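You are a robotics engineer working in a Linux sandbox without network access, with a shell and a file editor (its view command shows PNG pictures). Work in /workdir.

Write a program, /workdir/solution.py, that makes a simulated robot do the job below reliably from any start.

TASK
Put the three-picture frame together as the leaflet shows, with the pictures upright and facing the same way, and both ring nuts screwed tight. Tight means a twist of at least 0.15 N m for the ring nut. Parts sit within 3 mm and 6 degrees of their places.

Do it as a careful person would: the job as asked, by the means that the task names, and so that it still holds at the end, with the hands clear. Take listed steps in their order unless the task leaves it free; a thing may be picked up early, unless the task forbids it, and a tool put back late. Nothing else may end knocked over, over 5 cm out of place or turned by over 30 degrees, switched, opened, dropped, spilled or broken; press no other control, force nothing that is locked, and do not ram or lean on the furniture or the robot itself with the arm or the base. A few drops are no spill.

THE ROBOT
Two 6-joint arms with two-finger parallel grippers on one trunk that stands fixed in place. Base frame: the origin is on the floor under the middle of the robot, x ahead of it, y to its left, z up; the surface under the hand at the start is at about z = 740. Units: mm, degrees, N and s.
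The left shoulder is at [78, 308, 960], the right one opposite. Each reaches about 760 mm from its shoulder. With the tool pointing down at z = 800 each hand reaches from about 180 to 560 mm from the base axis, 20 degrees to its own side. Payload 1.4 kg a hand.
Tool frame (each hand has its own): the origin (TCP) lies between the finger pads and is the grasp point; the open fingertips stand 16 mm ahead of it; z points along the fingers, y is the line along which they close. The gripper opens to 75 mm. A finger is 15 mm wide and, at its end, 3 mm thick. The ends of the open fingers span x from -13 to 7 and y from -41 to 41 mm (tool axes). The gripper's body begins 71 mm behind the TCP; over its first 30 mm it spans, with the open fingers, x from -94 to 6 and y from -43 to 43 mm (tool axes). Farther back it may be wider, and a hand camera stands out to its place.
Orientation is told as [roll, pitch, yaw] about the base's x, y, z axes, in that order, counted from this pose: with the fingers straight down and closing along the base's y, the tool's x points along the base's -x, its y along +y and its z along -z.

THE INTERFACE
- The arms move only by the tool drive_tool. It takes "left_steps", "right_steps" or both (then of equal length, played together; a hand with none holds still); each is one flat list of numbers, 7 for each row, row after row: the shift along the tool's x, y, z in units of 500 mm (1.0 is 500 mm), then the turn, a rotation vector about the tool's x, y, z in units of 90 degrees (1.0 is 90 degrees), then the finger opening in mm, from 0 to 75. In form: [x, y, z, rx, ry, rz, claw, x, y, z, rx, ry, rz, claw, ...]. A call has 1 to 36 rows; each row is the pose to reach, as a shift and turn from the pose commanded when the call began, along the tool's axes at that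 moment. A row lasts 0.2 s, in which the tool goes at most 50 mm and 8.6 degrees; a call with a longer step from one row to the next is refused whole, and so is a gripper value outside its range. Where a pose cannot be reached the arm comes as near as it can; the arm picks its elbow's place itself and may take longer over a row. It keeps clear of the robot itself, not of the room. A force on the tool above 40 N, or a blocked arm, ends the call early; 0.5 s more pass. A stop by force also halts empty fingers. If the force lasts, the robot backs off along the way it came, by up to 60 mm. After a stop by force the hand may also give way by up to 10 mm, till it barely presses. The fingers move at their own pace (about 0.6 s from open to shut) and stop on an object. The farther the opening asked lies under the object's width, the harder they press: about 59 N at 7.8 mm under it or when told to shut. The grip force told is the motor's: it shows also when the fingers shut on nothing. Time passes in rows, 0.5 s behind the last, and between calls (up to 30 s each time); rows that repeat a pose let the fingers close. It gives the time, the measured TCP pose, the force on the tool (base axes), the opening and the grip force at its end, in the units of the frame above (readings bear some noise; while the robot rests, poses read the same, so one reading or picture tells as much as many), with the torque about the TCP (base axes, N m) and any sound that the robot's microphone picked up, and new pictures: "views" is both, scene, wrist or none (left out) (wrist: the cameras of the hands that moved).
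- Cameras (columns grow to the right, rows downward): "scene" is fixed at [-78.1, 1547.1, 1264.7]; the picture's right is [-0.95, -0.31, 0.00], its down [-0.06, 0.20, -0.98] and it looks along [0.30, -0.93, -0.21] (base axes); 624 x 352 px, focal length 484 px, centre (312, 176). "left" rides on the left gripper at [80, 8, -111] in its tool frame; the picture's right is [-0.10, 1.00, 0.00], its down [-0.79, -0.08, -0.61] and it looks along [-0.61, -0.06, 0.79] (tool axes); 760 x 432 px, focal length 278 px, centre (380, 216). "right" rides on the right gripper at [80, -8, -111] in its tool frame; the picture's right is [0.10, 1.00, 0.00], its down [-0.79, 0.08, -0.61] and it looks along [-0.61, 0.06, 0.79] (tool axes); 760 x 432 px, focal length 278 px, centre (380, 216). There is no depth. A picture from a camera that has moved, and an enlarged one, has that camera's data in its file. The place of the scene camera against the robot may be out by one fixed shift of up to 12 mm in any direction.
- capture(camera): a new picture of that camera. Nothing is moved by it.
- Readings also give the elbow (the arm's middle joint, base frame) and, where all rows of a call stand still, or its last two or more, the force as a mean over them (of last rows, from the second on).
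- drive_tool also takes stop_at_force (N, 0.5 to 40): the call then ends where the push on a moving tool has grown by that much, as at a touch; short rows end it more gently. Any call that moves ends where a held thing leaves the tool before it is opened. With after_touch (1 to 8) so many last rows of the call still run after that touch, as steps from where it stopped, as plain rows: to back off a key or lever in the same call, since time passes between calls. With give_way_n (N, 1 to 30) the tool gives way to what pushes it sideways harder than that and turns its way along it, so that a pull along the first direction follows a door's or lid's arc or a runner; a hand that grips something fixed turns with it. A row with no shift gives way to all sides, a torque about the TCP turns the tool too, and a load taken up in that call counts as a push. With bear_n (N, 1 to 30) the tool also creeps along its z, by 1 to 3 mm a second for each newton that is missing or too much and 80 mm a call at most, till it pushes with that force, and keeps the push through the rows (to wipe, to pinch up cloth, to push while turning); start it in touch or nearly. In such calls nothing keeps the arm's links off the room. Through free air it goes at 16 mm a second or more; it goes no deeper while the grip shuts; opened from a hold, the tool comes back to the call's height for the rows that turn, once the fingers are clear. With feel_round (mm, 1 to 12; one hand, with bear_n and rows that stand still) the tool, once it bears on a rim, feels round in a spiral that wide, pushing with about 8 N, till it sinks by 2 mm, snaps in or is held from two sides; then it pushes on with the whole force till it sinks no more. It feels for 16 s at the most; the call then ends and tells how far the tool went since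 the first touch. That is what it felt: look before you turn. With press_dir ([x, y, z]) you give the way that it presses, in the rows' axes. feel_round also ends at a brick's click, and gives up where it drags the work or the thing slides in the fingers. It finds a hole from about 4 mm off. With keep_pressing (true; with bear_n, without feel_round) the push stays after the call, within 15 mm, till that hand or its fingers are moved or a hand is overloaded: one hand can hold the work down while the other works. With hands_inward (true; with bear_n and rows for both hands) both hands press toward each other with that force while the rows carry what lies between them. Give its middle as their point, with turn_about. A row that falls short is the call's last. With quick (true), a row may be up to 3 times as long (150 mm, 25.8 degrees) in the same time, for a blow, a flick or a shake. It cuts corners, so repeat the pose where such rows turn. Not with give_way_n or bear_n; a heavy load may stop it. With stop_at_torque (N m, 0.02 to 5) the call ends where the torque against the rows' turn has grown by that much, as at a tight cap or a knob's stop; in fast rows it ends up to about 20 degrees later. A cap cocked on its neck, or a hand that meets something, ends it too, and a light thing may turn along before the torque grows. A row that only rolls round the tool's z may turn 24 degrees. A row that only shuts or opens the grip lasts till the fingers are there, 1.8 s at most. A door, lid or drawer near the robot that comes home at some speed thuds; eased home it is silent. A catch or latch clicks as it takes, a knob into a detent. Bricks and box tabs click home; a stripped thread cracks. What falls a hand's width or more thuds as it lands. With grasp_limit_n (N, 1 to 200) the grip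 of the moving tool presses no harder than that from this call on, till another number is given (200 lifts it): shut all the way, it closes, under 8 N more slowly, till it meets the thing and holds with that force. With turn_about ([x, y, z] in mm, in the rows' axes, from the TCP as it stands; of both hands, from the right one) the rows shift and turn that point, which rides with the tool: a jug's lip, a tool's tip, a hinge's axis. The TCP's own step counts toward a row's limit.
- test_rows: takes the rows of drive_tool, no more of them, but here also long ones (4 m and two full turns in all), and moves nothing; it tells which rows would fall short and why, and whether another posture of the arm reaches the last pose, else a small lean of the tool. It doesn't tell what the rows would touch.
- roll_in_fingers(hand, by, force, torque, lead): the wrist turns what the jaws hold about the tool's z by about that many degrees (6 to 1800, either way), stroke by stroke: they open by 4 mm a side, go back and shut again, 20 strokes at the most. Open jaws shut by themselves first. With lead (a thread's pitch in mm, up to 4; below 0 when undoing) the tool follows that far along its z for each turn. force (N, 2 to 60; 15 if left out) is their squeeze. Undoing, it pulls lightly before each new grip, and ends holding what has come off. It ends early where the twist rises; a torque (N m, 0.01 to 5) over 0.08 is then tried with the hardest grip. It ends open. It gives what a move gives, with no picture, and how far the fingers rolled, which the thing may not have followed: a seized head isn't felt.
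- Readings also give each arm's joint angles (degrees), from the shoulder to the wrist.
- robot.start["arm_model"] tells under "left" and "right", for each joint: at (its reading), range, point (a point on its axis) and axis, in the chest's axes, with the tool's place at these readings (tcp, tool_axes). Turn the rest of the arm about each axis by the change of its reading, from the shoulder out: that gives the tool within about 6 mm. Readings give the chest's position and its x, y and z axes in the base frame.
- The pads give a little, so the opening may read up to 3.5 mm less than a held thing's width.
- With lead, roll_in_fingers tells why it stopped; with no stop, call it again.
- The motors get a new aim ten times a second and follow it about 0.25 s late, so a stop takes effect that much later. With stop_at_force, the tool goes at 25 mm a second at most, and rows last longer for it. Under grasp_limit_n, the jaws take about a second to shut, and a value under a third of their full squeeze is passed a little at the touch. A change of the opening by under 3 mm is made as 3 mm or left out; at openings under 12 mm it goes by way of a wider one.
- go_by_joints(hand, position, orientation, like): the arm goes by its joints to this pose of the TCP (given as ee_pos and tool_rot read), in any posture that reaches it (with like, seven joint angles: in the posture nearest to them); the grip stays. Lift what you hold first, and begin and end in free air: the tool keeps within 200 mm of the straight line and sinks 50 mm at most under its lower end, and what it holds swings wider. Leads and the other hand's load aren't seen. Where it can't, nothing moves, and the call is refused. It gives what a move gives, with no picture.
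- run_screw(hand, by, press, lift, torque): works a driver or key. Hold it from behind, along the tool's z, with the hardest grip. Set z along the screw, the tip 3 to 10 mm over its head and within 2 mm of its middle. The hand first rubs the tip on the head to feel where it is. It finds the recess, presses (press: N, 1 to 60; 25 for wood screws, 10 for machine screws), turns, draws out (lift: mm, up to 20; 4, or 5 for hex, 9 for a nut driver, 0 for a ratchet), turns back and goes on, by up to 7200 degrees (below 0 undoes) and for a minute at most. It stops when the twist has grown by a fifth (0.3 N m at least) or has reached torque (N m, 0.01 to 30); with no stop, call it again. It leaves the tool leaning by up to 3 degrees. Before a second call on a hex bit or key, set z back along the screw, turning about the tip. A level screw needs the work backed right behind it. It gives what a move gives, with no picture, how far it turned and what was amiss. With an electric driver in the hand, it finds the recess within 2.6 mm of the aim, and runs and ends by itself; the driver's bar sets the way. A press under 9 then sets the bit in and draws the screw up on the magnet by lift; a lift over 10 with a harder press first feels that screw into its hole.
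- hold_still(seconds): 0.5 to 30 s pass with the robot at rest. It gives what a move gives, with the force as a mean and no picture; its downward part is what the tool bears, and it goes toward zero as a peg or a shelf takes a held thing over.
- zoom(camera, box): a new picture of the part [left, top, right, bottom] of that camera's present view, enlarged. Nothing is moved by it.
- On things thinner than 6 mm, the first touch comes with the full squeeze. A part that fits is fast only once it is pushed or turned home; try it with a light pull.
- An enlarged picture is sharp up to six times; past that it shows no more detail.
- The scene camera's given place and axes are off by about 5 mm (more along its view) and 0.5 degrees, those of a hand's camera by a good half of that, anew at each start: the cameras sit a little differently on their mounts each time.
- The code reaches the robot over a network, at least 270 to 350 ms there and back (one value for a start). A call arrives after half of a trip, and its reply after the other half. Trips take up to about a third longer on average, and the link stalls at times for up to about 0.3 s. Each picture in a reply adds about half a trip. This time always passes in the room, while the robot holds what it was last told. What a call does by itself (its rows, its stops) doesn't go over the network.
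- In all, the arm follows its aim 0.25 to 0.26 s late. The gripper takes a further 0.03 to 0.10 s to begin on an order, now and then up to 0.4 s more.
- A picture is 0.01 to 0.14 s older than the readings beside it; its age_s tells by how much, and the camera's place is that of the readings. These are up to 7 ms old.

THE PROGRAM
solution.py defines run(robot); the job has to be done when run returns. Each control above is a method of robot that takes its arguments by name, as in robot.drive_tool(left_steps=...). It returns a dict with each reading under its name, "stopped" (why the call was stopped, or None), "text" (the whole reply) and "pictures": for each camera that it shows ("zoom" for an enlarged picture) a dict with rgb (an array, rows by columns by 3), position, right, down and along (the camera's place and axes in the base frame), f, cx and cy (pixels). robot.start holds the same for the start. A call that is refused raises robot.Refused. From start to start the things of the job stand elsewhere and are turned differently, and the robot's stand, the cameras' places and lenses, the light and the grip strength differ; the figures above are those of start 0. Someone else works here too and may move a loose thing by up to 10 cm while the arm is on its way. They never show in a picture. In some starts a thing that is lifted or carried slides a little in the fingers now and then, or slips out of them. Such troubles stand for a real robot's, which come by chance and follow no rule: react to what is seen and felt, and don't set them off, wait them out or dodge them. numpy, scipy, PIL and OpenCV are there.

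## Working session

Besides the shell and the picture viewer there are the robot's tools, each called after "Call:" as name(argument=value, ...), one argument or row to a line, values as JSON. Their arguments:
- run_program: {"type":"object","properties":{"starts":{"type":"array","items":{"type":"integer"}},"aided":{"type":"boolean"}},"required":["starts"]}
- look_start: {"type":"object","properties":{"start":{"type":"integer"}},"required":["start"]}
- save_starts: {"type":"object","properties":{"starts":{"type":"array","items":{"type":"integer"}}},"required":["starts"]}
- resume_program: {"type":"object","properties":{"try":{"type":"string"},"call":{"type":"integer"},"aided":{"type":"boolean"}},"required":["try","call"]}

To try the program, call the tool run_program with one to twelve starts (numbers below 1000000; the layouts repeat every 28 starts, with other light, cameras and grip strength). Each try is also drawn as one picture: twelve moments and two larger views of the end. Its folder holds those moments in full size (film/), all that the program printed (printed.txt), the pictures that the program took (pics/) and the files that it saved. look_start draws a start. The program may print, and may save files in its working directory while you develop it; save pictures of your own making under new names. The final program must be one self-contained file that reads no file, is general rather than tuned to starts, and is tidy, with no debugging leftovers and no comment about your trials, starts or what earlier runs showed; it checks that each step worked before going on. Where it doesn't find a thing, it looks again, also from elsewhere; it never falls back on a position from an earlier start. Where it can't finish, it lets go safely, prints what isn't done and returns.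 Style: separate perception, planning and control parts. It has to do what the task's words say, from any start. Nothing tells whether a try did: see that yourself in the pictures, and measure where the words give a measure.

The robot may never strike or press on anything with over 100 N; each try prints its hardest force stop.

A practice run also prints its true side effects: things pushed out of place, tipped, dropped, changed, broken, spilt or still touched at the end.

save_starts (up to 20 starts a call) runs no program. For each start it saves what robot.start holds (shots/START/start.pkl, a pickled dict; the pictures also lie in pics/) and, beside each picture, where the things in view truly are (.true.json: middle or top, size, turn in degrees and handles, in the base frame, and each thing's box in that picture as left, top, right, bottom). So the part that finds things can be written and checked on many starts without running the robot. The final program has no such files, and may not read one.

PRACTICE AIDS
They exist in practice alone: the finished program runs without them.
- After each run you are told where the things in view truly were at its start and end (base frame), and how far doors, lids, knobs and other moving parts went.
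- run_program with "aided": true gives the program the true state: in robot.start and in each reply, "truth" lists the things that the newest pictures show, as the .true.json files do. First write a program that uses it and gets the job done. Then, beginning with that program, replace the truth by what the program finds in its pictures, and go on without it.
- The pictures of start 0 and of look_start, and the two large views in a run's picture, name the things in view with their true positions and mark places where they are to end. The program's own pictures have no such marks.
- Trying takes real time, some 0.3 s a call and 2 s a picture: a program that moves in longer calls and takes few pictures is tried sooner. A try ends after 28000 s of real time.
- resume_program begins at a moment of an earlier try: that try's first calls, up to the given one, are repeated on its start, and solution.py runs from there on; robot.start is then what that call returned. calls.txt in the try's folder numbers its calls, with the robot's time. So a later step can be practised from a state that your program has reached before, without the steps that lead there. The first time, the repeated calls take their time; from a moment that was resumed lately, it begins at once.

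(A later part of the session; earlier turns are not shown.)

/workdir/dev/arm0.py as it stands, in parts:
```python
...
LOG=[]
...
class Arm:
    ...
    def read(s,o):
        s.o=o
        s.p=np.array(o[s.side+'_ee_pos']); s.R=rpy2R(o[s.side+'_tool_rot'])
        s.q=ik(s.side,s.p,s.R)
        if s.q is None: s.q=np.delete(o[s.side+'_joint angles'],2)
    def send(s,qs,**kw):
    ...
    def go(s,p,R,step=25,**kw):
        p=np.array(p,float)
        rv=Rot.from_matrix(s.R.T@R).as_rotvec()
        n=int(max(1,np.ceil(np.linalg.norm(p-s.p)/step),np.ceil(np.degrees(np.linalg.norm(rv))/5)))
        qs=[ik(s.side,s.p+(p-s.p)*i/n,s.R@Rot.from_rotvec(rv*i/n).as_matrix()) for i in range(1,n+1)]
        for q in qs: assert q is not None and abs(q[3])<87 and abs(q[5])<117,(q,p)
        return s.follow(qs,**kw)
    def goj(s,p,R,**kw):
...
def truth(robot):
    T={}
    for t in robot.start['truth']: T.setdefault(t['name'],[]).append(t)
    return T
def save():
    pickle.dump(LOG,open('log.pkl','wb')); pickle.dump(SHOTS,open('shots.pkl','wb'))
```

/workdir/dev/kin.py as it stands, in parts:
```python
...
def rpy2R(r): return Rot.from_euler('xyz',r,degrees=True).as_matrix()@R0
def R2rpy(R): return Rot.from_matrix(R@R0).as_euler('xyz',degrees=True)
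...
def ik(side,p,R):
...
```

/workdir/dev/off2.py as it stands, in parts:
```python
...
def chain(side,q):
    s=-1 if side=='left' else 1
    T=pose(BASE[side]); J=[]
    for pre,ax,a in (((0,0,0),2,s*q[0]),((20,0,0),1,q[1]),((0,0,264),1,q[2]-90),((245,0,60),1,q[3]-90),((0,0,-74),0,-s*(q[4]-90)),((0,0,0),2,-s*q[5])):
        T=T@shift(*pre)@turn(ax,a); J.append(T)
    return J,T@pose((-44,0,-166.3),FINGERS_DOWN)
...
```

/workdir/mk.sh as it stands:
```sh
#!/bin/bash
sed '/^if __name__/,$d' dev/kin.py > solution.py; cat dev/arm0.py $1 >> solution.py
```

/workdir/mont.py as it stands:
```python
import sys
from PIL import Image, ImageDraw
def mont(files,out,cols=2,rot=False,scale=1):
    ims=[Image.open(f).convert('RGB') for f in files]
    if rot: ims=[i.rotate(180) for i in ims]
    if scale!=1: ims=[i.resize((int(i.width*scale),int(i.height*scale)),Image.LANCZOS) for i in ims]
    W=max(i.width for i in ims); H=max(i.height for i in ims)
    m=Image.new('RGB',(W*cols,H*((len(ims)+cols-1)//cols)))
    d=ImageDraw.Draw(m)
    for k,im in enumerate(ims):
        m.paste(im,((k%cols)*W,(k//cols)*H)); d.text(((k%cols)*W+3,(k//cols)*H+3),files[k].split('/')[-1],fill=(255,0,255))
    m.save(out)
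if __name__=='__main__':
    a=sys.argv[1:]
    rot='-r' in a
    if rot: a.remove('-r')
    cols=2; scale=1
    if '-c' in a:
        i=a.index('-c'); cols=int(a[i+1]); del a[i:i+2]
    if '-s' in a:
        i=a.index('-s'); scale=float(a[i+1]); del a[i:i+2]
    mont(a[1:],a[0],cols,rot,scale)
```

```bash
cd /workdir; cat > dev/e5.py <<'E'
def run(robot):
  try:
    T=truth(robot); h=np.array(T['foot rail'][0]['centre']); h[2]=773
    a=Arm(robot,'right')
    R=Rot.from_euler('x',25,degrees=True).as_matrix()@rpy2R([0,0,90])
    a.goj(h+[-40,-60,170],R); a.go(h+[-40,-40,140],R)
    u=ik('right',a.cp,a.cR)
    def log(tag,u,o): LOG.append((tag,u,a.q,np.delete(o['right_joint angles'],2),a.p,o['right_force'],o['right_moment'],a.R,a.cp,a.cR))
    for j in (3,4,5):
        seq=[2.5]+[0.1]*16+[-0.1]*30+[-2.5]
        for i,d in enumerate(seq):
            u=u.copy(); u[j]+=d; o=a.send([u]*3); log('j%d'%j,u,o)
    for ax in range(3):
        seq=[12]+[0.2]*16+[-1]*12+[-0.2]*12
        for i,d in enumerate(seq):
            u=ik('right',a.cp+np.eye(3)[ax]*d,a.cR); o=a.send([u]*3); log('p%d'%ax,u,o)
  finally: save()
E
./mk.sh dev/e5.py
cat > dev/off4.py <<'E'
exec(open('dev/off2.py').read().rsplit("if __name__",1)[0])
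L=[l for l in pickle.load(open(sys.argv[1]+'/log.pkl','rb')) if len(l)==10]
def tau(l):
    J,T=chain('right',l[3]); return np.array([sg*J[j][:3,ax]@(np.cross(T[:3,3]-J[j][:3,3],l[5])/1000+l[6]) for j,(ax,sg) in enumerate(((2,1),(1,1),(1,1),(1,1),(0,-1),(2,-1)))])
for j in (3,4,5):
    l=[x for x in L if x[0]=='j%d'%j]; q0=l[0][3]
    if not l: continue
    print('joint',j,q0)
    print(' cmd ',' '.join('%5.2f'%(x[1][j]-q0[j]) for x in l)); print(' ik  ',' '.join('%5.2f'%(x[2][j]-q0[j]) for x in l)); print(' tau ',' '.join('%5.2f'%(tau(x)[j]) for x in l))
for ax in range(3):
    l=[x for x in L if x[0]=='p%d'%ax]; p0=l[0][4]
    print('axis',ax); print(' cmd ',' '.join('%5.1f'%(x[8][ax]-p0[ax]) for x in l))
    for k in range(3): print('  p%d '%k,' '.join('%5.1f'%(x[4][k]-p0[k]) for x in l))
E
```

```text
(no output)
```

Call:
run_program(
  starts=[10],
  aided=true,
)

```text
start 10: the program ran to its end; ended at 378 s after 269 calls; force stops 0; side effects: none; picture: runs/009_start10/film.png
truly, at the start (base frame, mm): grooved post middle [351.0, 401.0, 788.0], turned -89.0 degrees; grooved post middle [352.0, 311.0, 788.0], turned -89.0 degrees; grooved post middle [421.0, 402.0, 788.0], turned -89.0 degrees; grooved post middle [422.0, 312.0, 788.0], turned -89.0 degrees; small flower picture middle [438.0, -348.0, 780.0], turned -87.0 degrees; small elephant picture middle [338.0, -352.0, 780.0], turned -87.0 degrees; small fish picture middle [538.0, -343.0, 780.0], turned -87.0 degrees; head rail middle [434.0, -250.0, 753.0], turned 3.0 degrees; ring nut middle [562.0, 218.0, 746.0], turned -179.0 degrees; ring nut middle [539.0, 367.0, 751.0], turned -123.0 degrees; foot rail middle [465.0, 20.0, 815.0], turned -90.0 degrees; frame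 holder middle [465.0, 20.0, 753.0], turned -90.0 degrees; frame post tray middle [452.0, 353.0, 748.0], turned -89.0 degrees; small picture tray middle [437.0, -312.0, 749.0], turned -87.0 degrees
truly, at the end (base frame, mm): grooved post middle [351.0, 401.0, 788.0], turned -89.0 degrees; grooved post middle [352.0, 311.0, 788.0], turned -89.0 degrees; grooved post middle [421.0, 402.0, 788.0], turned -89.0 degrees; grooved post middle [422.0, 312.0, 788.0], turned -89.0 degrees; small flower picture middle [438.0, -348.0, 780.0], turned -87.0 degrees; small elephant picture middle [338.0, -352.0, 780.0], turned -87.0 degrees; small fish picture middle [538.0, -343.0, 780.0], turned -87.0 degrees; head rail middle [434.0, -250.0, 753.0], turned 3.0 degrees; ring nut middle [562.0, 218.0, 746.0], turned -179.0 degrees; ring nut middle [539.0, 367.0, 751.0], turned -123.0 degrees; foot rail middle [465.0, 20.0, 815.0], turned -90.0 degrees; frame holder middle [465.0, 20.0, 753.0], turned -90.0 degrees; frame post tray middle [452.0, 353.0, 748.0], turned -89.0 degrees; small picture tray middle [437.0, -312.0, 749.0], turned -87.0 degrees; picture frame leaflet middle [747.0, 124.0, 873.0], turned -90.0 degrees
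 r t 4.5 to [425. -40. 943.] err [ 0.5 -0.8  0.1] dq [-0.02 -0.06  0.05 -0.04  0.27  0.  ] off [-0.23  0.76 -0.7  -0.41 -0.62 -0.35] 
 r t 5.7 to [425. -20. 913.] err [-0.1 -0.4 -1.2] dq [-0.01  0.03  0.2  -0.13  0.05 -0.13] off [ 0.26  0.69  0.45 -0.3   0.3   0.48]
```

```bash
cd /workdir; python3 dev/off4.py runs/009_start10 | cut -c1-290
```

```text
joint 3 [ 34.3  35.3  74.1  58.3  69.8 -52.8]
 cmd   0.27  0.37  0.47  0.57  0.67  0.77  0.87  0.97  1.07  1.17  1.27  1.37  1.47  1.57  1.67  1.77  1.87  1.77  1.67  1.57  1.47  1.37  1.27  1.17  1.07  0.97  0.87  0.77  0.67  0.57  0.47  0.37  0.27  0.17  0.07 -0.03 -0.13 -0.23 -0.33 -0.43 -0.53 -0.63 -0.73 -0.83 -0.93 -1.03 -1.13 -3
 ik   -0.06 -0.05 -0.09  0.03  0.35  0.35  0.35  0.67  0.69  0.69  1.03  1.02  1.02  1.02  1.34  1.36  1.34  1.34  1.42  1.42  1.52  1.45  1.45  1.45  1.48  1.49  0.68  0.81  0.79  0.77  0.77  0.76  0.79 -0.01  0.12  0.12  0.12  0.20  0.12 -0.44 -0.46 -0.53 -0.50 -0.50 -0.74 -0.74 -0.74 -3
 tau   1.19 -0.10 -0.05 -0.10  0.61  0.77  0.06  1.03  0.60  0.27  0.85  0.21  0.43  0.60  0.85  0.39  0.34  0.43  1.15  0.90  1.01  0.00  0.28  0.45  0.44  0.30 -0.52 -0.70 -0.89  0.10 -0.01  0.58  0.42 -0.25 -0.17 -0.03 -0.22  0.22  0.40 -0.69 -0.52 -0.65  0.48  0.26 -0.28 -0.35 -0.23  0
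joint 4 [ 34.5  35.7  74.4  55.   72.  -52.7]
 cmd   0.43  0.53  0.63  0.73  0.83  0.93  1.03  1.13  1.23  1.33  1.43  1.53  1.63  1.73  1.83  1.93  2.03  1.93  1.83  1.73  1.63  1.53  1.43  1.33  1.23  1.13  1.03  0.93  0.83  0.73  0.63  0.53  0.43  0.33  0.23  0.13  0.03 -0.07 -0.17 -0.27 -0.37 -0.47 -0.57 -0.67 -0.77 -0.87 -0.97 -3
 ik    0.08  0.06  0.09  0.08  0.07  0.07  0.75  0.75  0.75  0.75  0.75  0.82  0.91  0.91  1.05  1.05  1.69  1.60  1.60  1.60  1.61  1.62  1.42  1.42  1.42  1.41  1.41  1.33  1.33  1.33  1.33  0.85  0.85  0.85  0.80  0.80  0.29  0.29  0.29  0.29  0.31  0.31 -0.38 -0.47 -0.47 -0.47 -0.46 -3
 tau   0.12 -0.02 -0.03  0.03 -0.01  0.06 -0.01 -0.03  0.09 -0.11 -0.16 -0.12 -0.08  0.18 -0.12 -0.07 -0.07 -0.12  0.15 -0.03  0.05 -0.03 -0.00  0.07  0.04  0.22 -0.03  0.05 -0.01  0.14  0.23  0.06  0.03  0.02  0.22  0.24  0.17  0.13  0.07  0.18  0.15  0.01 -0.03  0.23  0.14 -0.00  0.00 -0
joint 5 [ 34.5  35.7  74.5  54.7  68.9 -50.4]
 cmd   0.29  0.39  0.49  0.59  0.69  0.79  0.89  0.99  1.09  1.19  1.29  1.39  1.49  1.59  1.69  1.79  1.89  1.79  1.69  1.59  1.49  1.39  1.29  1.19  1.09  0.99  0.89  0.79  0.69  0.59  0.49  0.39  0.29  0.19  0.09 -0.01 -0.11 -0.21 -0.31 -0.41 -0.51 -0.61 -0.71 -0.81 -0.91 -1.01 -1.11 -3
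 ik   -0.05 -0.06 -0.06 -0.06  0.33  0.32  0.69  0.71  0.71  0.71  1.12  1.07  1.01  1.38  1.38  1.38  1.38  1.38  1.38  1.39  1.39  1.50  1.50  1.16  1.16  1.16  1.14  1.10  1.10  1.10  1.10  0.91  0.91  0.74  0.56  0.56  0.43  0.43  0.15  0.20  0.03  0.03 -0.14 -0.14 -0.40 -0.39 -1.01 -3
 tau  -0.16 -0.09 -0.09 -0.09 -0.16 -0.14 -0.02 -0.07 -0.06 -0.13 -0.09 -0.11 -0.18 -0.10 -0.09 -0.05 -0.10 -0.07 -0.10 -0.07 -0.12 -0.09 -0.08 -0.02 -0.14 -0.06 -0.05 -0.05 -0.01 -0.03 -0.03 -0.03  0.00  0.04  0.00  0.02 -0.00 -0.01  0.04  0.02  0.02  0.01  0.03  0.01  0.07  0.12  0.06  0
axis 0
 cmd    2.7   2.9   3.1   3.3   3.5   3.7   3.9   4.1   4.3   4.5   4.7   4.9   5.1   5.3   5.5   5.7   5.9   4.9   3.9   2.9   1.9   0.9  -0.1  -1.1  -2.1  -3.1  -4.1  -5.1  -6.1  -6.3  -6.5  -6.7  -6.9  -7.1  -7.3  -7.5  -7.7  -7.9  -8.1  -8.3  -8.5
  p0    0.0   0.5   0.4   0.9   1.3   1.4   1.5   1.6   1.7   1.8   2.4   2.5   2.6   2.7   3.4   3.5   3.6   3.7   3.5   3.4   2.8   1.0   0.5  -1.5  -1.6  -3.0  -3.9  -4.6  -5.7  -5.8  -5.9  -5.9  -6.0  -6.1  -6.2  -6.6  -6.6  -7.2  -7.6  -7.7  -7.9
  p1    0.0   0.1   0.0   0.0  -0.2  -0.2  -0.3  -0.3  -0.3  -0.3  -0.6  -0.6  -0.6  -0.6  -1.0  -1.0  -1.0  -1.0  -0.9  -0.7  -0.4  -1.2  -1.5  -2.0  -2.0  -2.7  -2.8  -3.1  -3.3  -3.3  -3.2  -3.2  -3.2  -3.2  -3.1  -2.9  -2.9  -2.9  -3.1  -3.1  -3.3
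  p2    0.0  -0.3   0.1  -0.2   0.0   0.0   0.1   0.1   0.1   0.2  -0.2  -0.1  -0.1  -0.1  -0.1  -0.1   0.0   0.0   0.0   0.1   0.0  -2.1  -2.7  -5.5  -5.5  -7.8  -7.7  -7.2  -7.1  -7.1  -7.1  -7.1  -7.1  -7.1  -7.0  -6.8  -6.8  -7.7  -7.8  -7.8  -7.9
axis 1
 cmd    3.9   4.1   4.3   4.5   4.7   4.9   5.1   5.3   5.5   5.7   5.9   6.1   6.3   6.5   6.7   6.9   7.1   6.1   5.1   4.1   3.1   2.1   1.1   0.1  -0.9  -1.9  -2.9  -3.9  -4.9  -5.1  -5.3  -5.5  -5.7  -5.9  -6.1  -6.3  -6.5  -6.7  -6.9  -7.1  -7.3
  p0    0.0   0.0   0.0  -0.2  -0.2  -0.1   0.3   0.4   1.0   1.0   1.0   1.1   0.6   0.6   0.6   0.6   1.2   1.3   1.3   1.6   1.8   1.4   0.4   0.2   0.3  -0.3  -0.1  -0.4  -0.1   0.2   0.2  -0.5  -0.5  -0.5  -0.5  -0.5  -0.5  -0.7  -0.7  -0.7  -0.2
  p1    0.0   0.1   0.2   1.0   1.1   1.2   2.4   2.5   2.9   3.0   3.1   3.2   3.9   4.0   4.1   4.2   4.5   4.3   4.4   4.0   3.8   2.7   1.5   1.0   0.3  -0.5  -0.8  -2.9  -3.3  -3.7  -3.8  -5.0  -5.1  -5.2  -5.3  -5.3  -5.4  -6.4  -6.5  -6.5  -7.4
  p2    0.0   0.1   0.1   0.6   0.5   0.6   0.8   0.8   0.9   0.9   1.0   1.0   1.0   1.0   1.0   1.1   0.5   0.6   0.6   0.6   0.5  -0.3  -2.0  -2.5  -3.0  -4.1  -4.1  -5.8  -5.8  -5.9  -5.9  -6.3  -6.3  -6.3  -6.3  -6.3  -6.3  -6.9  -6.9  -6.9  -7.0
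axis 2
 cmd   11.5  11.7  11.9  12.1  12.3  12.5  12.7  12.9  13.1  13.3  13.5  13.7  13.9  14.1  14.3  14.5  14.7  13.7  12.7  11.7  10.7   9.7   8.7   7.7   6.7   5.7   4.7   3.7   2.7   2.5   2.3   2.1   1.9   1.7   1.5   1.3   1.1   0.9   0.7   0.5   0.3
  p0    0.0   1.2   1.3   1.4   1.5   1.4   1.0   1.1   1.4   1.4   1.5   1.2   1.3   1.4   1.5   1.1   1.2   1.3   1.4   1.4   1.9   2.3   2.6   3.0   2.9   3.4   3.0   3.0   3.8   3.8   3.5   3.4   3.4   3.4   3.3   3.4   3.4   3.3   3.3   3.7   3.7
  p1    0.0   0.8   0.8   0.8   0.8   0.8   0.7   0.7   0.7   0.7   0.8   0.4   0.5   0.5   0.5   0.4   0.5   0.5   0.5   0.4   0.4   0.7   1.0   1.7   1.7   1.9   1.8   1.7   1.8   1.7   1.8   1.8   1.8   1.7   1.7   1.7   1.7   1.6   1.6   1.9   1.8
  p2    0.0   2.1   2.2   2.4   2.5   2.3   2.6   2.8   3.0   3.2   3.3   3.7   3.9   4.1   4.2   4.9   5.1   5.2   5.3   5.3   5.2   5.3   5.2   4.9   4.8   4.6   2.7   2.7   2.5   2.5   1.2   1.2   1.2   1.1   1.1   0.0   0.0  -0.1  -0.1  -0.2  -0.3
```

```bash
cd /workdir; cat > dev/e5.py <<'E'
def run(robot):
  try:
    a=Arm(robot,'right')
    def gbj(p,r):
        o=robot.go_by_joints(hand='right',position=p,orientation=r); a.cp,a.cR=np.array(p,float),rpy2R(r); a.read(o)
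        print('gbj',o['time'],a.p-p,ik('right',a.cp,a.cR)-a.q); return o
    o=gbj([330,-250,1000],[0,0,0]); print(o['text'][:300])
    R=Rot.from_euler('x',25,degrees=True).as_matrix()@rpy2R([0,0,90])
    for k in range(2):
        a.goj([465,20,943],R); a.go([465,40,873],R); a.go([465,40,893],R); a.go([465,40,888],R); a.go([465,40,883],R)
        a.goj([300,-450,950],rpy2R([0,-30,-60])); a.goj([400,-200,900],rpy2R([10,10,40]))
    gbj([465,20,943],list(R2rpy(R)))
    a.go([465,40,873],R)
    o=robot.test_rows(right_steps=[0.5,0.5,0.5,0,0,0,75]); print(o['text'][:600])
  finally: save()
E
./mk.sh dev/e5.py
```

```text
(no output)
```

Call:
run_program(
  starts=[10],
  aided=true,
)

```text
start 10: the program ran to its end; ended at 46 s after 18 calls; force stops 0; side effects: none; picture: runs/010_start10/film.png
truly, at the start (base frame, mm): grooved post middle [351.0, 401.0, 788.0], turned -89.0 degrees; grooved post middle [352.0, 311.0, 788.0], turned -89.0 degrees; grooved post middle [421.0, 402.0, 788.0], turned -89.0 degrees; grooved post middle [422.0, 312.0, 788.0], turned -89.0 degrees; small flower picture middle [438.0, -348.0, 780.0], turned -87.0 degrees; small elephant picture middle [338.0, -352.0, 780.0], turned -87.0 degrees; small fish picture middle [538.0, -343.0, 780.0], turned -87.0 degrees; head rail middle [434.0, -250.0, 753.0], turned 3.0 degrees; ring nut middle [562.0, 218.0, 746.0], turned -179.0 degrees; ring nut middle [539.0, 367.0, 751.0], turned -123.0 degrees; foot rail middle [465.0, 20.0, 815.0], turned -90.0 degrees; frame holder middle [465.0, 20.0, 753.0], turned -90.0 degrees; frame post tray middle [452.0, 353.0, 748.0], turned -89.0 degrees; small picture tray middle [437.0, -312.0, 749.0], turned -87.0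 degrees
truly, at the end (base frame, mm): grooved post middle [351.0, 401.0, 788.0], turned -89.0 degrees; grooved post middle [352.0, 311.0, 788.0], turned -89.0 degrees; grooved post middle [421.0, 402.0, 788.0], turned -89.0 degrees; grooved post middle [422.0, 312.0, 788.0], turned -89.0 degrees; small flower picture middle [438.0, -348.0, 780.0], turned -87.0 degrees; small elephant picture middle [338.0, -352.0, 780.0], turned -87.0 degrees; small fish picture middle [538.0, -343.0, 780.0], turned -87.0 degrees; head rail middle [434.0, -250.0, 753.0], turned 3.0 degrees; ring nut middle [562.0, 218.0, 746.0], turned -179.0 degrees; ring nut middle [539.0, 367.0, 751.0], turned -123.0 degrees; foot rail middle [465.0, 20.0, 815.0], turned -90.0 degrees; frame holder middle [465.0, 20.0, 753.0], turned -90.0 degrees; picture frame leaflet middle [747.0, 124.0, 873.0], turned -90.0 degrees; frame post tray middle [452.0, 353.0, 748.0], turned -89.0 degrees; small picture tray middle [437.0, -312.0, 749.0], turned -87.0 degrees
.01, 0.0]
left_grip_width: 75.0
left_gripper_force: 0.0
left_joint angles: [27.7, 9.7, 0.0, 94.3, 75.7, 90.3, 27.6]
left_elbow: [117.1, 269.9, 1219.9]
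right_ee_pos: [334.
 r t 5.9 to [465.  20. 943.] err [1.4 0.6 1.7] dq [-0.06 -0.43  0.52 -0.68 -0.07 -0.03] off [ 0.31  1.13 -1.17  0.23 -0.28 -0.32] 
 r t 7.3 to [465.  40. 873.] err [-0.2 -0.6  0.5] dq [ 0.02 -0.03 -0.09  0.22  0.18  0.07] off [ 0.26  0.9   0.74 -0.4   0.17  0.28] 
 r t 8.3 to [465.  40. 893.] err [ 0.   0.6 -4.7] dq [ 0.01  0.93 -0.74  0.31 -0.14 -0.07] off [ 0.26 -0.05 -0.12  0.14 -0.18 -0.27] 
 r t 9.3 to [465.  40. 888.] err [-1.8 -1.4 -6. ] dq [ 0.04  0.32  0.64 -0.15  0.14 -0.05] off [ 0.23 -1.02  0.04 -0.12  0.21  0.37] 
 r t 10.7 to [465.  40. 883.] err [-0.5 -0.3 -0.3] dq [ 0.03  0.47 -0.88  0.81  0.07 -0.02] off [ 0.24 -1.3   1.31 -1.02 -0.39  0.34] 
 r t 17.5 to [ 300. -450.  950.] err [0.3 0.9 0.1] dq [ 0.18 -0.16  0.14 -0.09 -0.    0.04] off [-0.43 -0.66  0.64 -0.44  0.35  0.28] 
 r t 22.7 to [ 400. -200.  900.] err [-0.6  0.  -1.3] dq [ 0.09  0.04  0.28 -0.19  0.15  0.11] off [ 0.18  0.84 -0.84  0.51 -0.47 -0.44] 
 r t 26.1 to [465.  20. 943.] err [-0.2  0.7 -1.5] dq [ 0.08 -0.17  0.67 -0.53  0.02  0.08] off [ 0.15  1.03 -1.34  0.04 -0.4  -0.46] 
 r t 27.5 to [465.  40. 873.] err [-1.  -0.4 -0.2] dq [ 0.11 -0.6   1.16 -0.67  0.22 -0.14] off [ 0.09  1.54 -0.44  0.39  0.13  0.44] 
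 r t 28.5 to [465.  40. 893.] err [-0.3 -1.3 -6.3] dq [-0.1   0.22  0.95 -0.7   0.01  0.21] off [-0.23  0.95 -1.89  1.1  -0.4   0.15] 
 r t 29.5 to [465.  40. 888.] err [0.  0.9 0.1] dq [ 0.03  0.34 -0.66  0.39 -0.19 -0.18] off [ 0.13 -1.1   0.92 -0.4  -0.2  -0.23] 
 r t 30.5 to [465.  40. 883.] err [-0.6 -0.4 -1.2] dq [ 0.08  0.32 -0.39  0.42  0.25  0.14] off [ 0.08 -1.08  0.65 -0.59  0.1   0.22] 
 r t 37.3 to [ 300. -450.  950.] err [-0.2  0.5  1.7] dq [ 0.09 -0.56  0.17 -0.05  0.06  0.13] off [-0.42 -0.2   0.25 -0.29  0.29  0.23] 
 r t 42.7 to [ 400. -200.  900.] err [ 1.7 -0.4  0.8] dq [-0.13  0.38 -0.84  0.46  0.01 -0.03] off [ 0.29  0.7  -0.48  0.22 -0.4  -0.38] 
gbj 44.0 [ 0.1 -1.4  2.6] [ 0.04 -0.35  1.33 -1.01 -0.36 -0.41]
 r t 45.6 to [465.  40. 873.] err [1.1 0.3 2. ] dq [-0.01 -0.1  -0.23 -0.01  0.14  0.19] off [ 0.22  1.03  0.58 -0.3   0.18  0.11] 
right hand would fall short: row 1 (row 1: the arm would meet the robot's body; short by 27.0 mm and 0.0 degrees; no clear posture reaches the last pose from here; it does with the tool turned by [-11.0, 10.0, 4.0] degrees about the base axes)
```

```bash
cd /workdir; head -12 runs/010_start10/printed.txt | cut -c1-220
```

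```text
gbj 1.3 [ 4.5  0.8 -0.8] [-0.26 -0.71  0.73  0.31 -0.46 -0.16]
time: 1.3
left_ee_pos: [297.9, 153.0, 978.7]
left_tool_rot: [0.1, -0.4, -0.1]
left_force: [-1.2, 0.4, -0.5]
left_moment: [0.05, -0.01, 0.0]
left_grip_width: 75.0
left_gripper_force: 0.0
left_joint angles: [27.7, 9.7, 0.0, 94.3, 75.7, 90.3, 27.6]
left_elbow: [117.1, 269.9, 1219.9]
right_ee_pos: [334.
 r t 5.9 to [465.  20. 943.] err [1.4 0.6 1.7] dq [-0.06 -0.43  0.52 -0.68 -0.07 -0.03] off [ 0.31  1.13 -1.17  0.23 -0.28 -0.32] 
```

```bash
cd /workdir; ls runs/006_start3/s; python3 mont.py -r -c 2 -s 0.9 view/a.png runs/006_start3/s/{p0z,p0y,n0z,n1z,e0z,h1z}.png; cat shots/3/pics/*left.true.json | python3 -c "
import json,sys
for t in json.load(sys.stdin): print(t)" 2>&1 | cut -c1-260 | head -12
```

```text
e0.png
e0z.png
front.png
front0.png
h0.png
h0z.png
h1.png
h1z.png
n0.png
n0z.png
n1.png
n1z.png
p0.png
p0y.png
p0z.png
p1.png
p1z.png
side.png
tip.png
tip0.png
time_s
things
```

View /workdir/view/a.png

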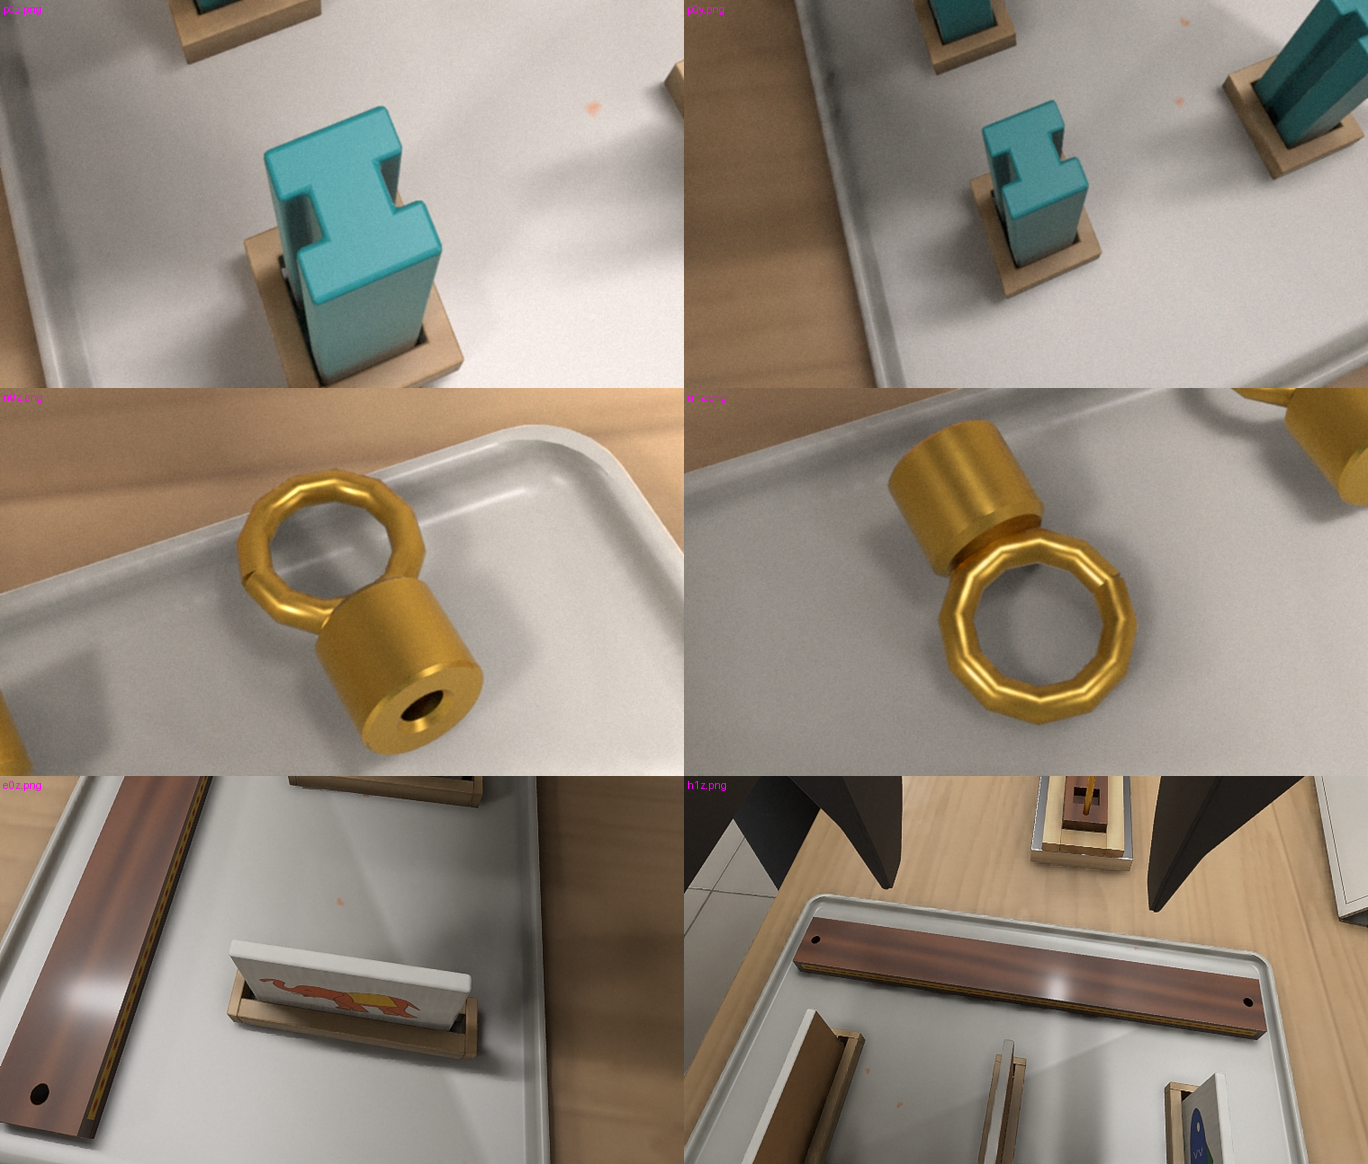

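```bash
cd /workdir; cat > dev/tr.py <<'E'
import json,glob,numpy as np
def things(k):
    out={}
    for f in sorted(glob.glob(f'shots/{k}/pics/*.true.json')):
        for t in json.load(open(f))['things']:
            out.setdefault((t['name'],tuple(t.get('centre',t.get('top')))),t)
    T={}
    for (n,c),t in out.items(): T.setdefault(n,[]).append(t)
    return T
if __name__=='__main__':
    T=things(3)
    for n in T: print({k:v for k,v in T[n][0].items() if k not in('box',)})
    for k in range(20):
        T=things(k); t=T['frame post tray'][0]; a=np.radians(t['turn_deg']+90) if 'turn_deg' in t else None
        if a is None: a=np.radians([v for kk,v in t.items() if 'turn' in kk or 'yaw' in kk][0]+90)
        R=np.array([[np.cos(a),np.sin(a)],[-np.sin(a),np.cos(a)]]); c=np.array(t['centre'][:2])
        s=' | '.join('%s rel %s r %d %s'%([int(v) for v in n['centre']],(R@(n['centre'][:2]-c)).round().astype(int),np.hypot(n['centre'][0]-60,n['centre'][1]-300),[int(v) for kk,v in n.items() if 'turn' in kk or 'yaw' in kk or 'tilt' in kk]) for n in T.get('ring nut',[]))
        print(k,'H',T['frame holder'][0]['centre'][:2],'L',T.get('picture frame leaflet',[{'centre':[0,0]}])[0]['centre'][:2],s)
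E
python3 dev/tr.py | cut -c1-300
```

```text
{'name': 'grooved post', 'centre': [286.0, 301.0, 788.0], 'size': [18.0, 20.0, 86.0], 'yaw': -75.0, 'tilt': 0, 'foot_top_z': [745.0, 831.0]}
{'name': 'small flower picture', 'centre': [378.0, -449.0, 780.0], 'size': [70.0, 5.0, 70.0], 'yaw': -92.0, 'tilt': 0, 'foot_top_z': [745.0, 815.0]}
{'name': 'small elephant picture', 'centre': [278.0, -445.0, 780.0], 'size': [70.0, 5.0, 70.0], 'yaw': -92.0, 'tilt': 0, 'foot_top_z': [745.0, 815.0]}
{'name': 'small fish picture', 'centre': [478.0, -452.0, 780.0], 'size': [70.0, 5.0, 70.0], 'yaw': -92.0, 'tilt': 0, 'foot_top_z': [745.0, 815.0]}
{'name': 'head rail', 'centre': [381.0, -351.0, 753.0], 'size': [300.0, 34.0, 16.0], 'yaw': -2.0, 'tilt': 0, 'foot_top_z': [745.0, 761.0]}
{'name': 'ring nut', 'centre': [554.0, 254.0, 754.0], 'size': [26.0, 17.0, 37.0], 'yaw': 110.0, 'tilt': 88, 'foot_top_z': [745.0, 763.0]}
{'name': 'small picture tray', 'centre': [379.0, -413.0, 749.0], 'size': [210.0, 330.0, 19.0], 'yaw': -92.0, 'tilt': 0, 'foot_top_z': [740.0, 759.0]}
{'name': 'frame post tray', 'centre': [396.0, 278.0, 748.0], 'size': [210.0, 330.0, 17.0], 'yaw': -75.0, 'tilt': 0, 'foot_top_z': [740.0, 757.0]}
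0 H [465.0, -130.0] L [0, 0] [597, 177, 751] rel [144  13] r 550 [-161, 105] | [535, 88, 751] rel [ 92 -82] r 520 [-138, 105]
1 H [465.0, -80.0] L [0, 0] [551, 104, 746] rel [ 105 -147] r 528 [113, 105] | [606, 214, 753] rel [152 -33] r 552 [155, 92]
2 H [415.0, -130.0] L [712.0, -57.0] [493, 162, 751] rel [ 94 -18] r 454 [-165, 105] | [527, 235, 751] rel [125  56] r 471 [62, 105]Traceback (most recent call last):
  File "/workdir/dev/tr.py", line 18, in <module>
    print(k,'H',T['frame holder'][0]['centre'][:2],'L',T.get('picture frame leaflet',[{'centre':[0,0]}])[0]['centre'][:2],s)
                ~^^^^^^^^^^^^^^^^
KeyError: 'frame holder'
```

```bash
cd /workdir; sed -i "s/T\['frame holder'\]\[0\]/T.get('frame holder',[{'centre':[0,0]}])[0]/" dev/tr.py; python3 dev/tr.py | tail -17| cut -c1-300; python3 mont.py -r -c 3 -s 0.6 view/a.png shots/{1,4,7,11,13,16}/pics/000_left.png
```

```text
3 H [0, 0] L [0, 0] [554, 254, 754] rel [146 -64] r 496 [110, 88] | [528, 298, 751] rel [133 -15] r 468 [-66, 105]
4 H [515.0, -130.0] L [0, 0] [589, 131, 751] rel [119 -40] r 555 [-65, 105] | [572, 195, 751] rel [98 23] r 522 [-30, 105]
5 H [0, 0] L [0, 0] [540, 260, 751] rel [102  -8] r 481 [-100, 105] | [590, 292, 754] rel [149  29] r 530 [64, 88]
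6 H [0, 0] L [0, 0] [561, 299, 751] rel [ 91 -41] r 501 [177, 105] | [592, 347, 751] rel [122   7] r 534 [8, 105]
7 H [0, 0] L [0, 0] [570, 240, 763] rel [70 50] r 513 [-90, 0] | [664, 75, 746] rel [ 164 -115] r 644 [-66, 102]
8 H [465.0, -80.0] L [728.0, -89.0] [518, 157, 751] rel [ 99 -83] r 479 [-115, 105] | [651, 279, 746] rel [228  44] r 591 [24, 105]
9 H [415.0, -30.0] L [0, 0] [551, 329, 751] rel [132   4] r 491 [168, 105] | [576, 135, 746] rel [ 167 -189] r 541 [167, 105]
10 H [465.0, 20.0] L [0, 0] [562, 218, 746] rel [ 108 -137] r 508 [-179, 105] | [539, 367, 751] rel [87 12] r 483 [-123, 105]
11 H [0, 0] L [0, 0] [653, 322, 752] rel [149  48] r 593 [19, 98] | [576, 233, 763] rel [ 70 -39] r 520 [-89, 0]
12 H [0, 0] L [0, 0] [622, 204, 751] rel [135 -26] r 570 [82, 105] | [637, 62, 746] rel [ 157 -167] r 624 [117, 105]
13 H [465.0, -80.0] L [0, 0] [527, 153, 751] rel [ 74 -66] r 489 [-43, 105] | [537, 216, 751] rel [86 -3] r 484 [41, 105]
14 H [465.0, 20.0] L [0, 0] [514, 356, 751] rel [72  0] r 457 [161, 105] | [633, 201, 746] rel [ 202 -146] r 581 [7, 105]
15 H [0, 0] L [0, 0] [556, 331, 752] rel [150   0] r 496 [172, 100] | [522, 264, 751] rel [118 -68] r 463 [-16, 105]
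16 H [0, 0] L [0, 0] [636, 195, 746] rel [200  29] r 585 [2, 105] | [519, 127, 751] rel [ 95 -57] r 490 [-53, 105]
17 H [465.0, -30.0] L [0, 0] [586, 319, 751] rel [101 -25] r 526 [-14, 105] | [572, 265, 751] rel [ 85 -78] r 513 [77, 105]
18 H [465.0, -80.0] L [0, 0] [531, 192, 751] rel [107 -27] r 483 [-121, 105] | [560, 275, 751] rel [130  58] r 500 [39, 105]
19 H [0, 0] L [0, 0] [509, 369, 751] rel [123 -25] r 454 [108, 105] | [473, 418, 751] rel [80 18] r 429 [118, 105]
```

View /workdir/view/a.png

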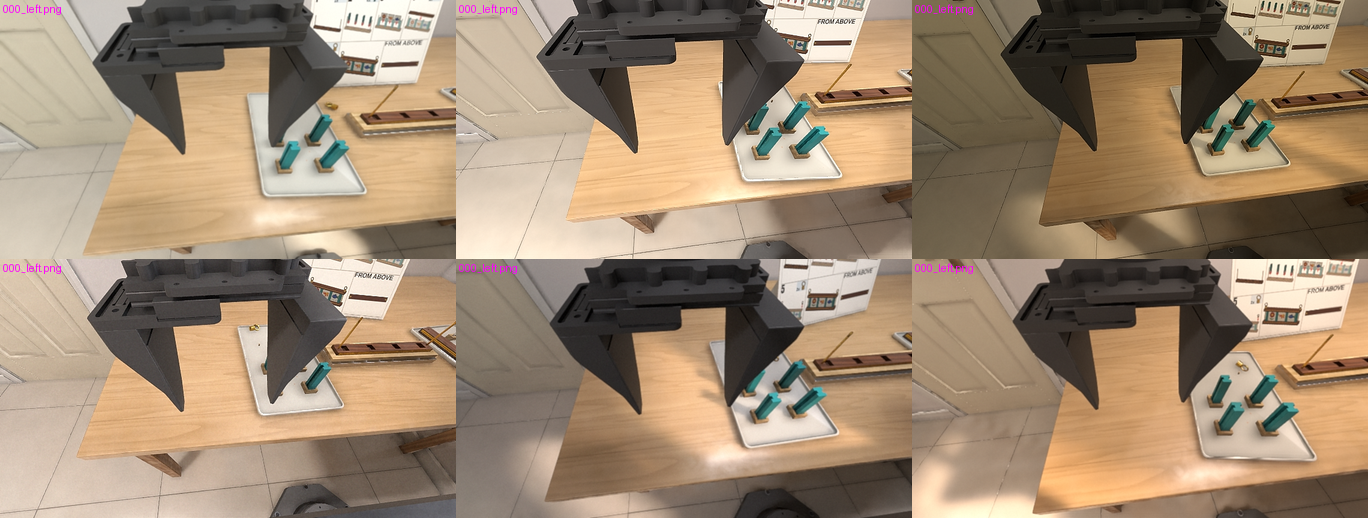

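```bash
cd /workdir; ls runs/005_start2/s | tr '\n' ' '; python3 - <<'E'
import cv2,numpy as np
ims=[cv2.imread(f'runs/{n}.png') for n in ('005_start2/s/f75','005_start2/s/f30','006_start3/s/side','006_start3/s/front')]
ims=[(255*(i/255.)**0.6).astype(np.uint8) for i in ims]
ims=[i[::-1,::-1] for i in ims]
cv2.imwrite('view/a.png',np.vstack([np.hstack(ims[:2]),np.hstack(ims[2:])]))
E
```

```text
f0.png f0full.png f30.png f75.png leaf.png leaf2.png leaf2z.png leafz.png r0.png r0z.png r1.png r1a.png r1b.png r1z.png rod.png Traceback (most recent call last):
  File "<stdin>", line 5, in <module>
    return _nx.concatenate(arrs, 0, dtype=dtype, casting=casting)
           ~~~~~~~~~~~~~~~^^^^^^^^^^^^^^^^^^^^^^^^^^^^^^^^^^^^^^^
ValueError: all the input array dimensions except for the concatenation axis must match exactly, but along dimension 1, the array at index 0 has size 1520 and the array at index 1 has size 1248
```

View /workdir/view/a.png

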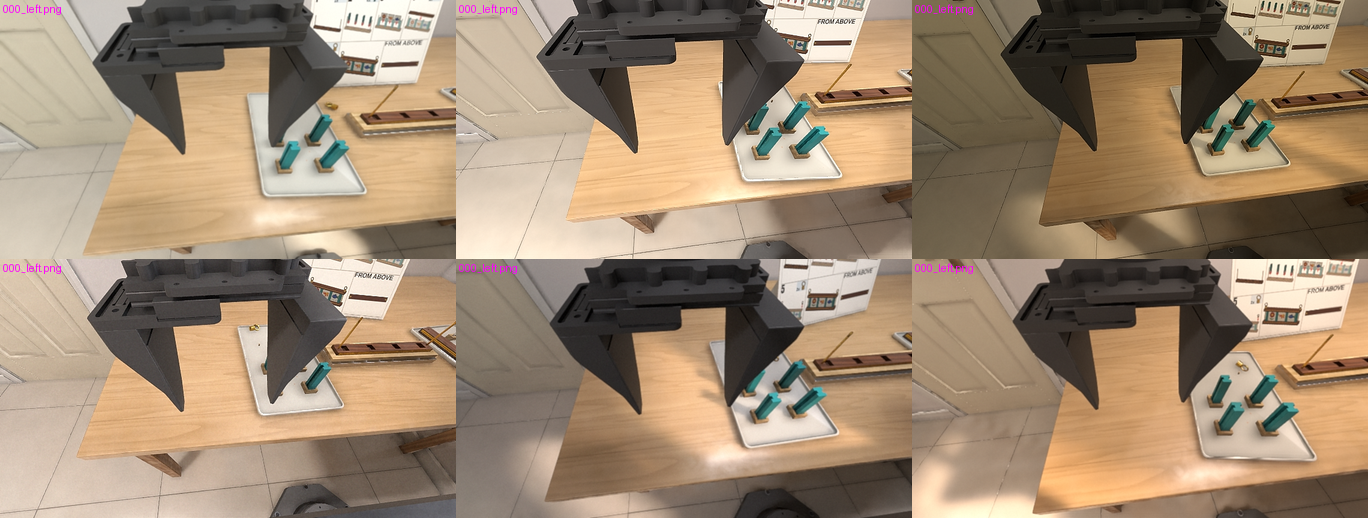

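```bash
cd /workdir; python3 - <<'E'
import cv2,numpy as np
ims=[cv2.imread(f'runs/{n}.png') for n in ('005_start2/s/f75','005_start2/s/f30')]
ims=[(255*(i/255.)**0.6).astype(np.uint8)[::-1,::-1] for i in ims]
cv2.imwrite('view/a.png',np.hstack(ims))
E
```

```text
(no output)
```

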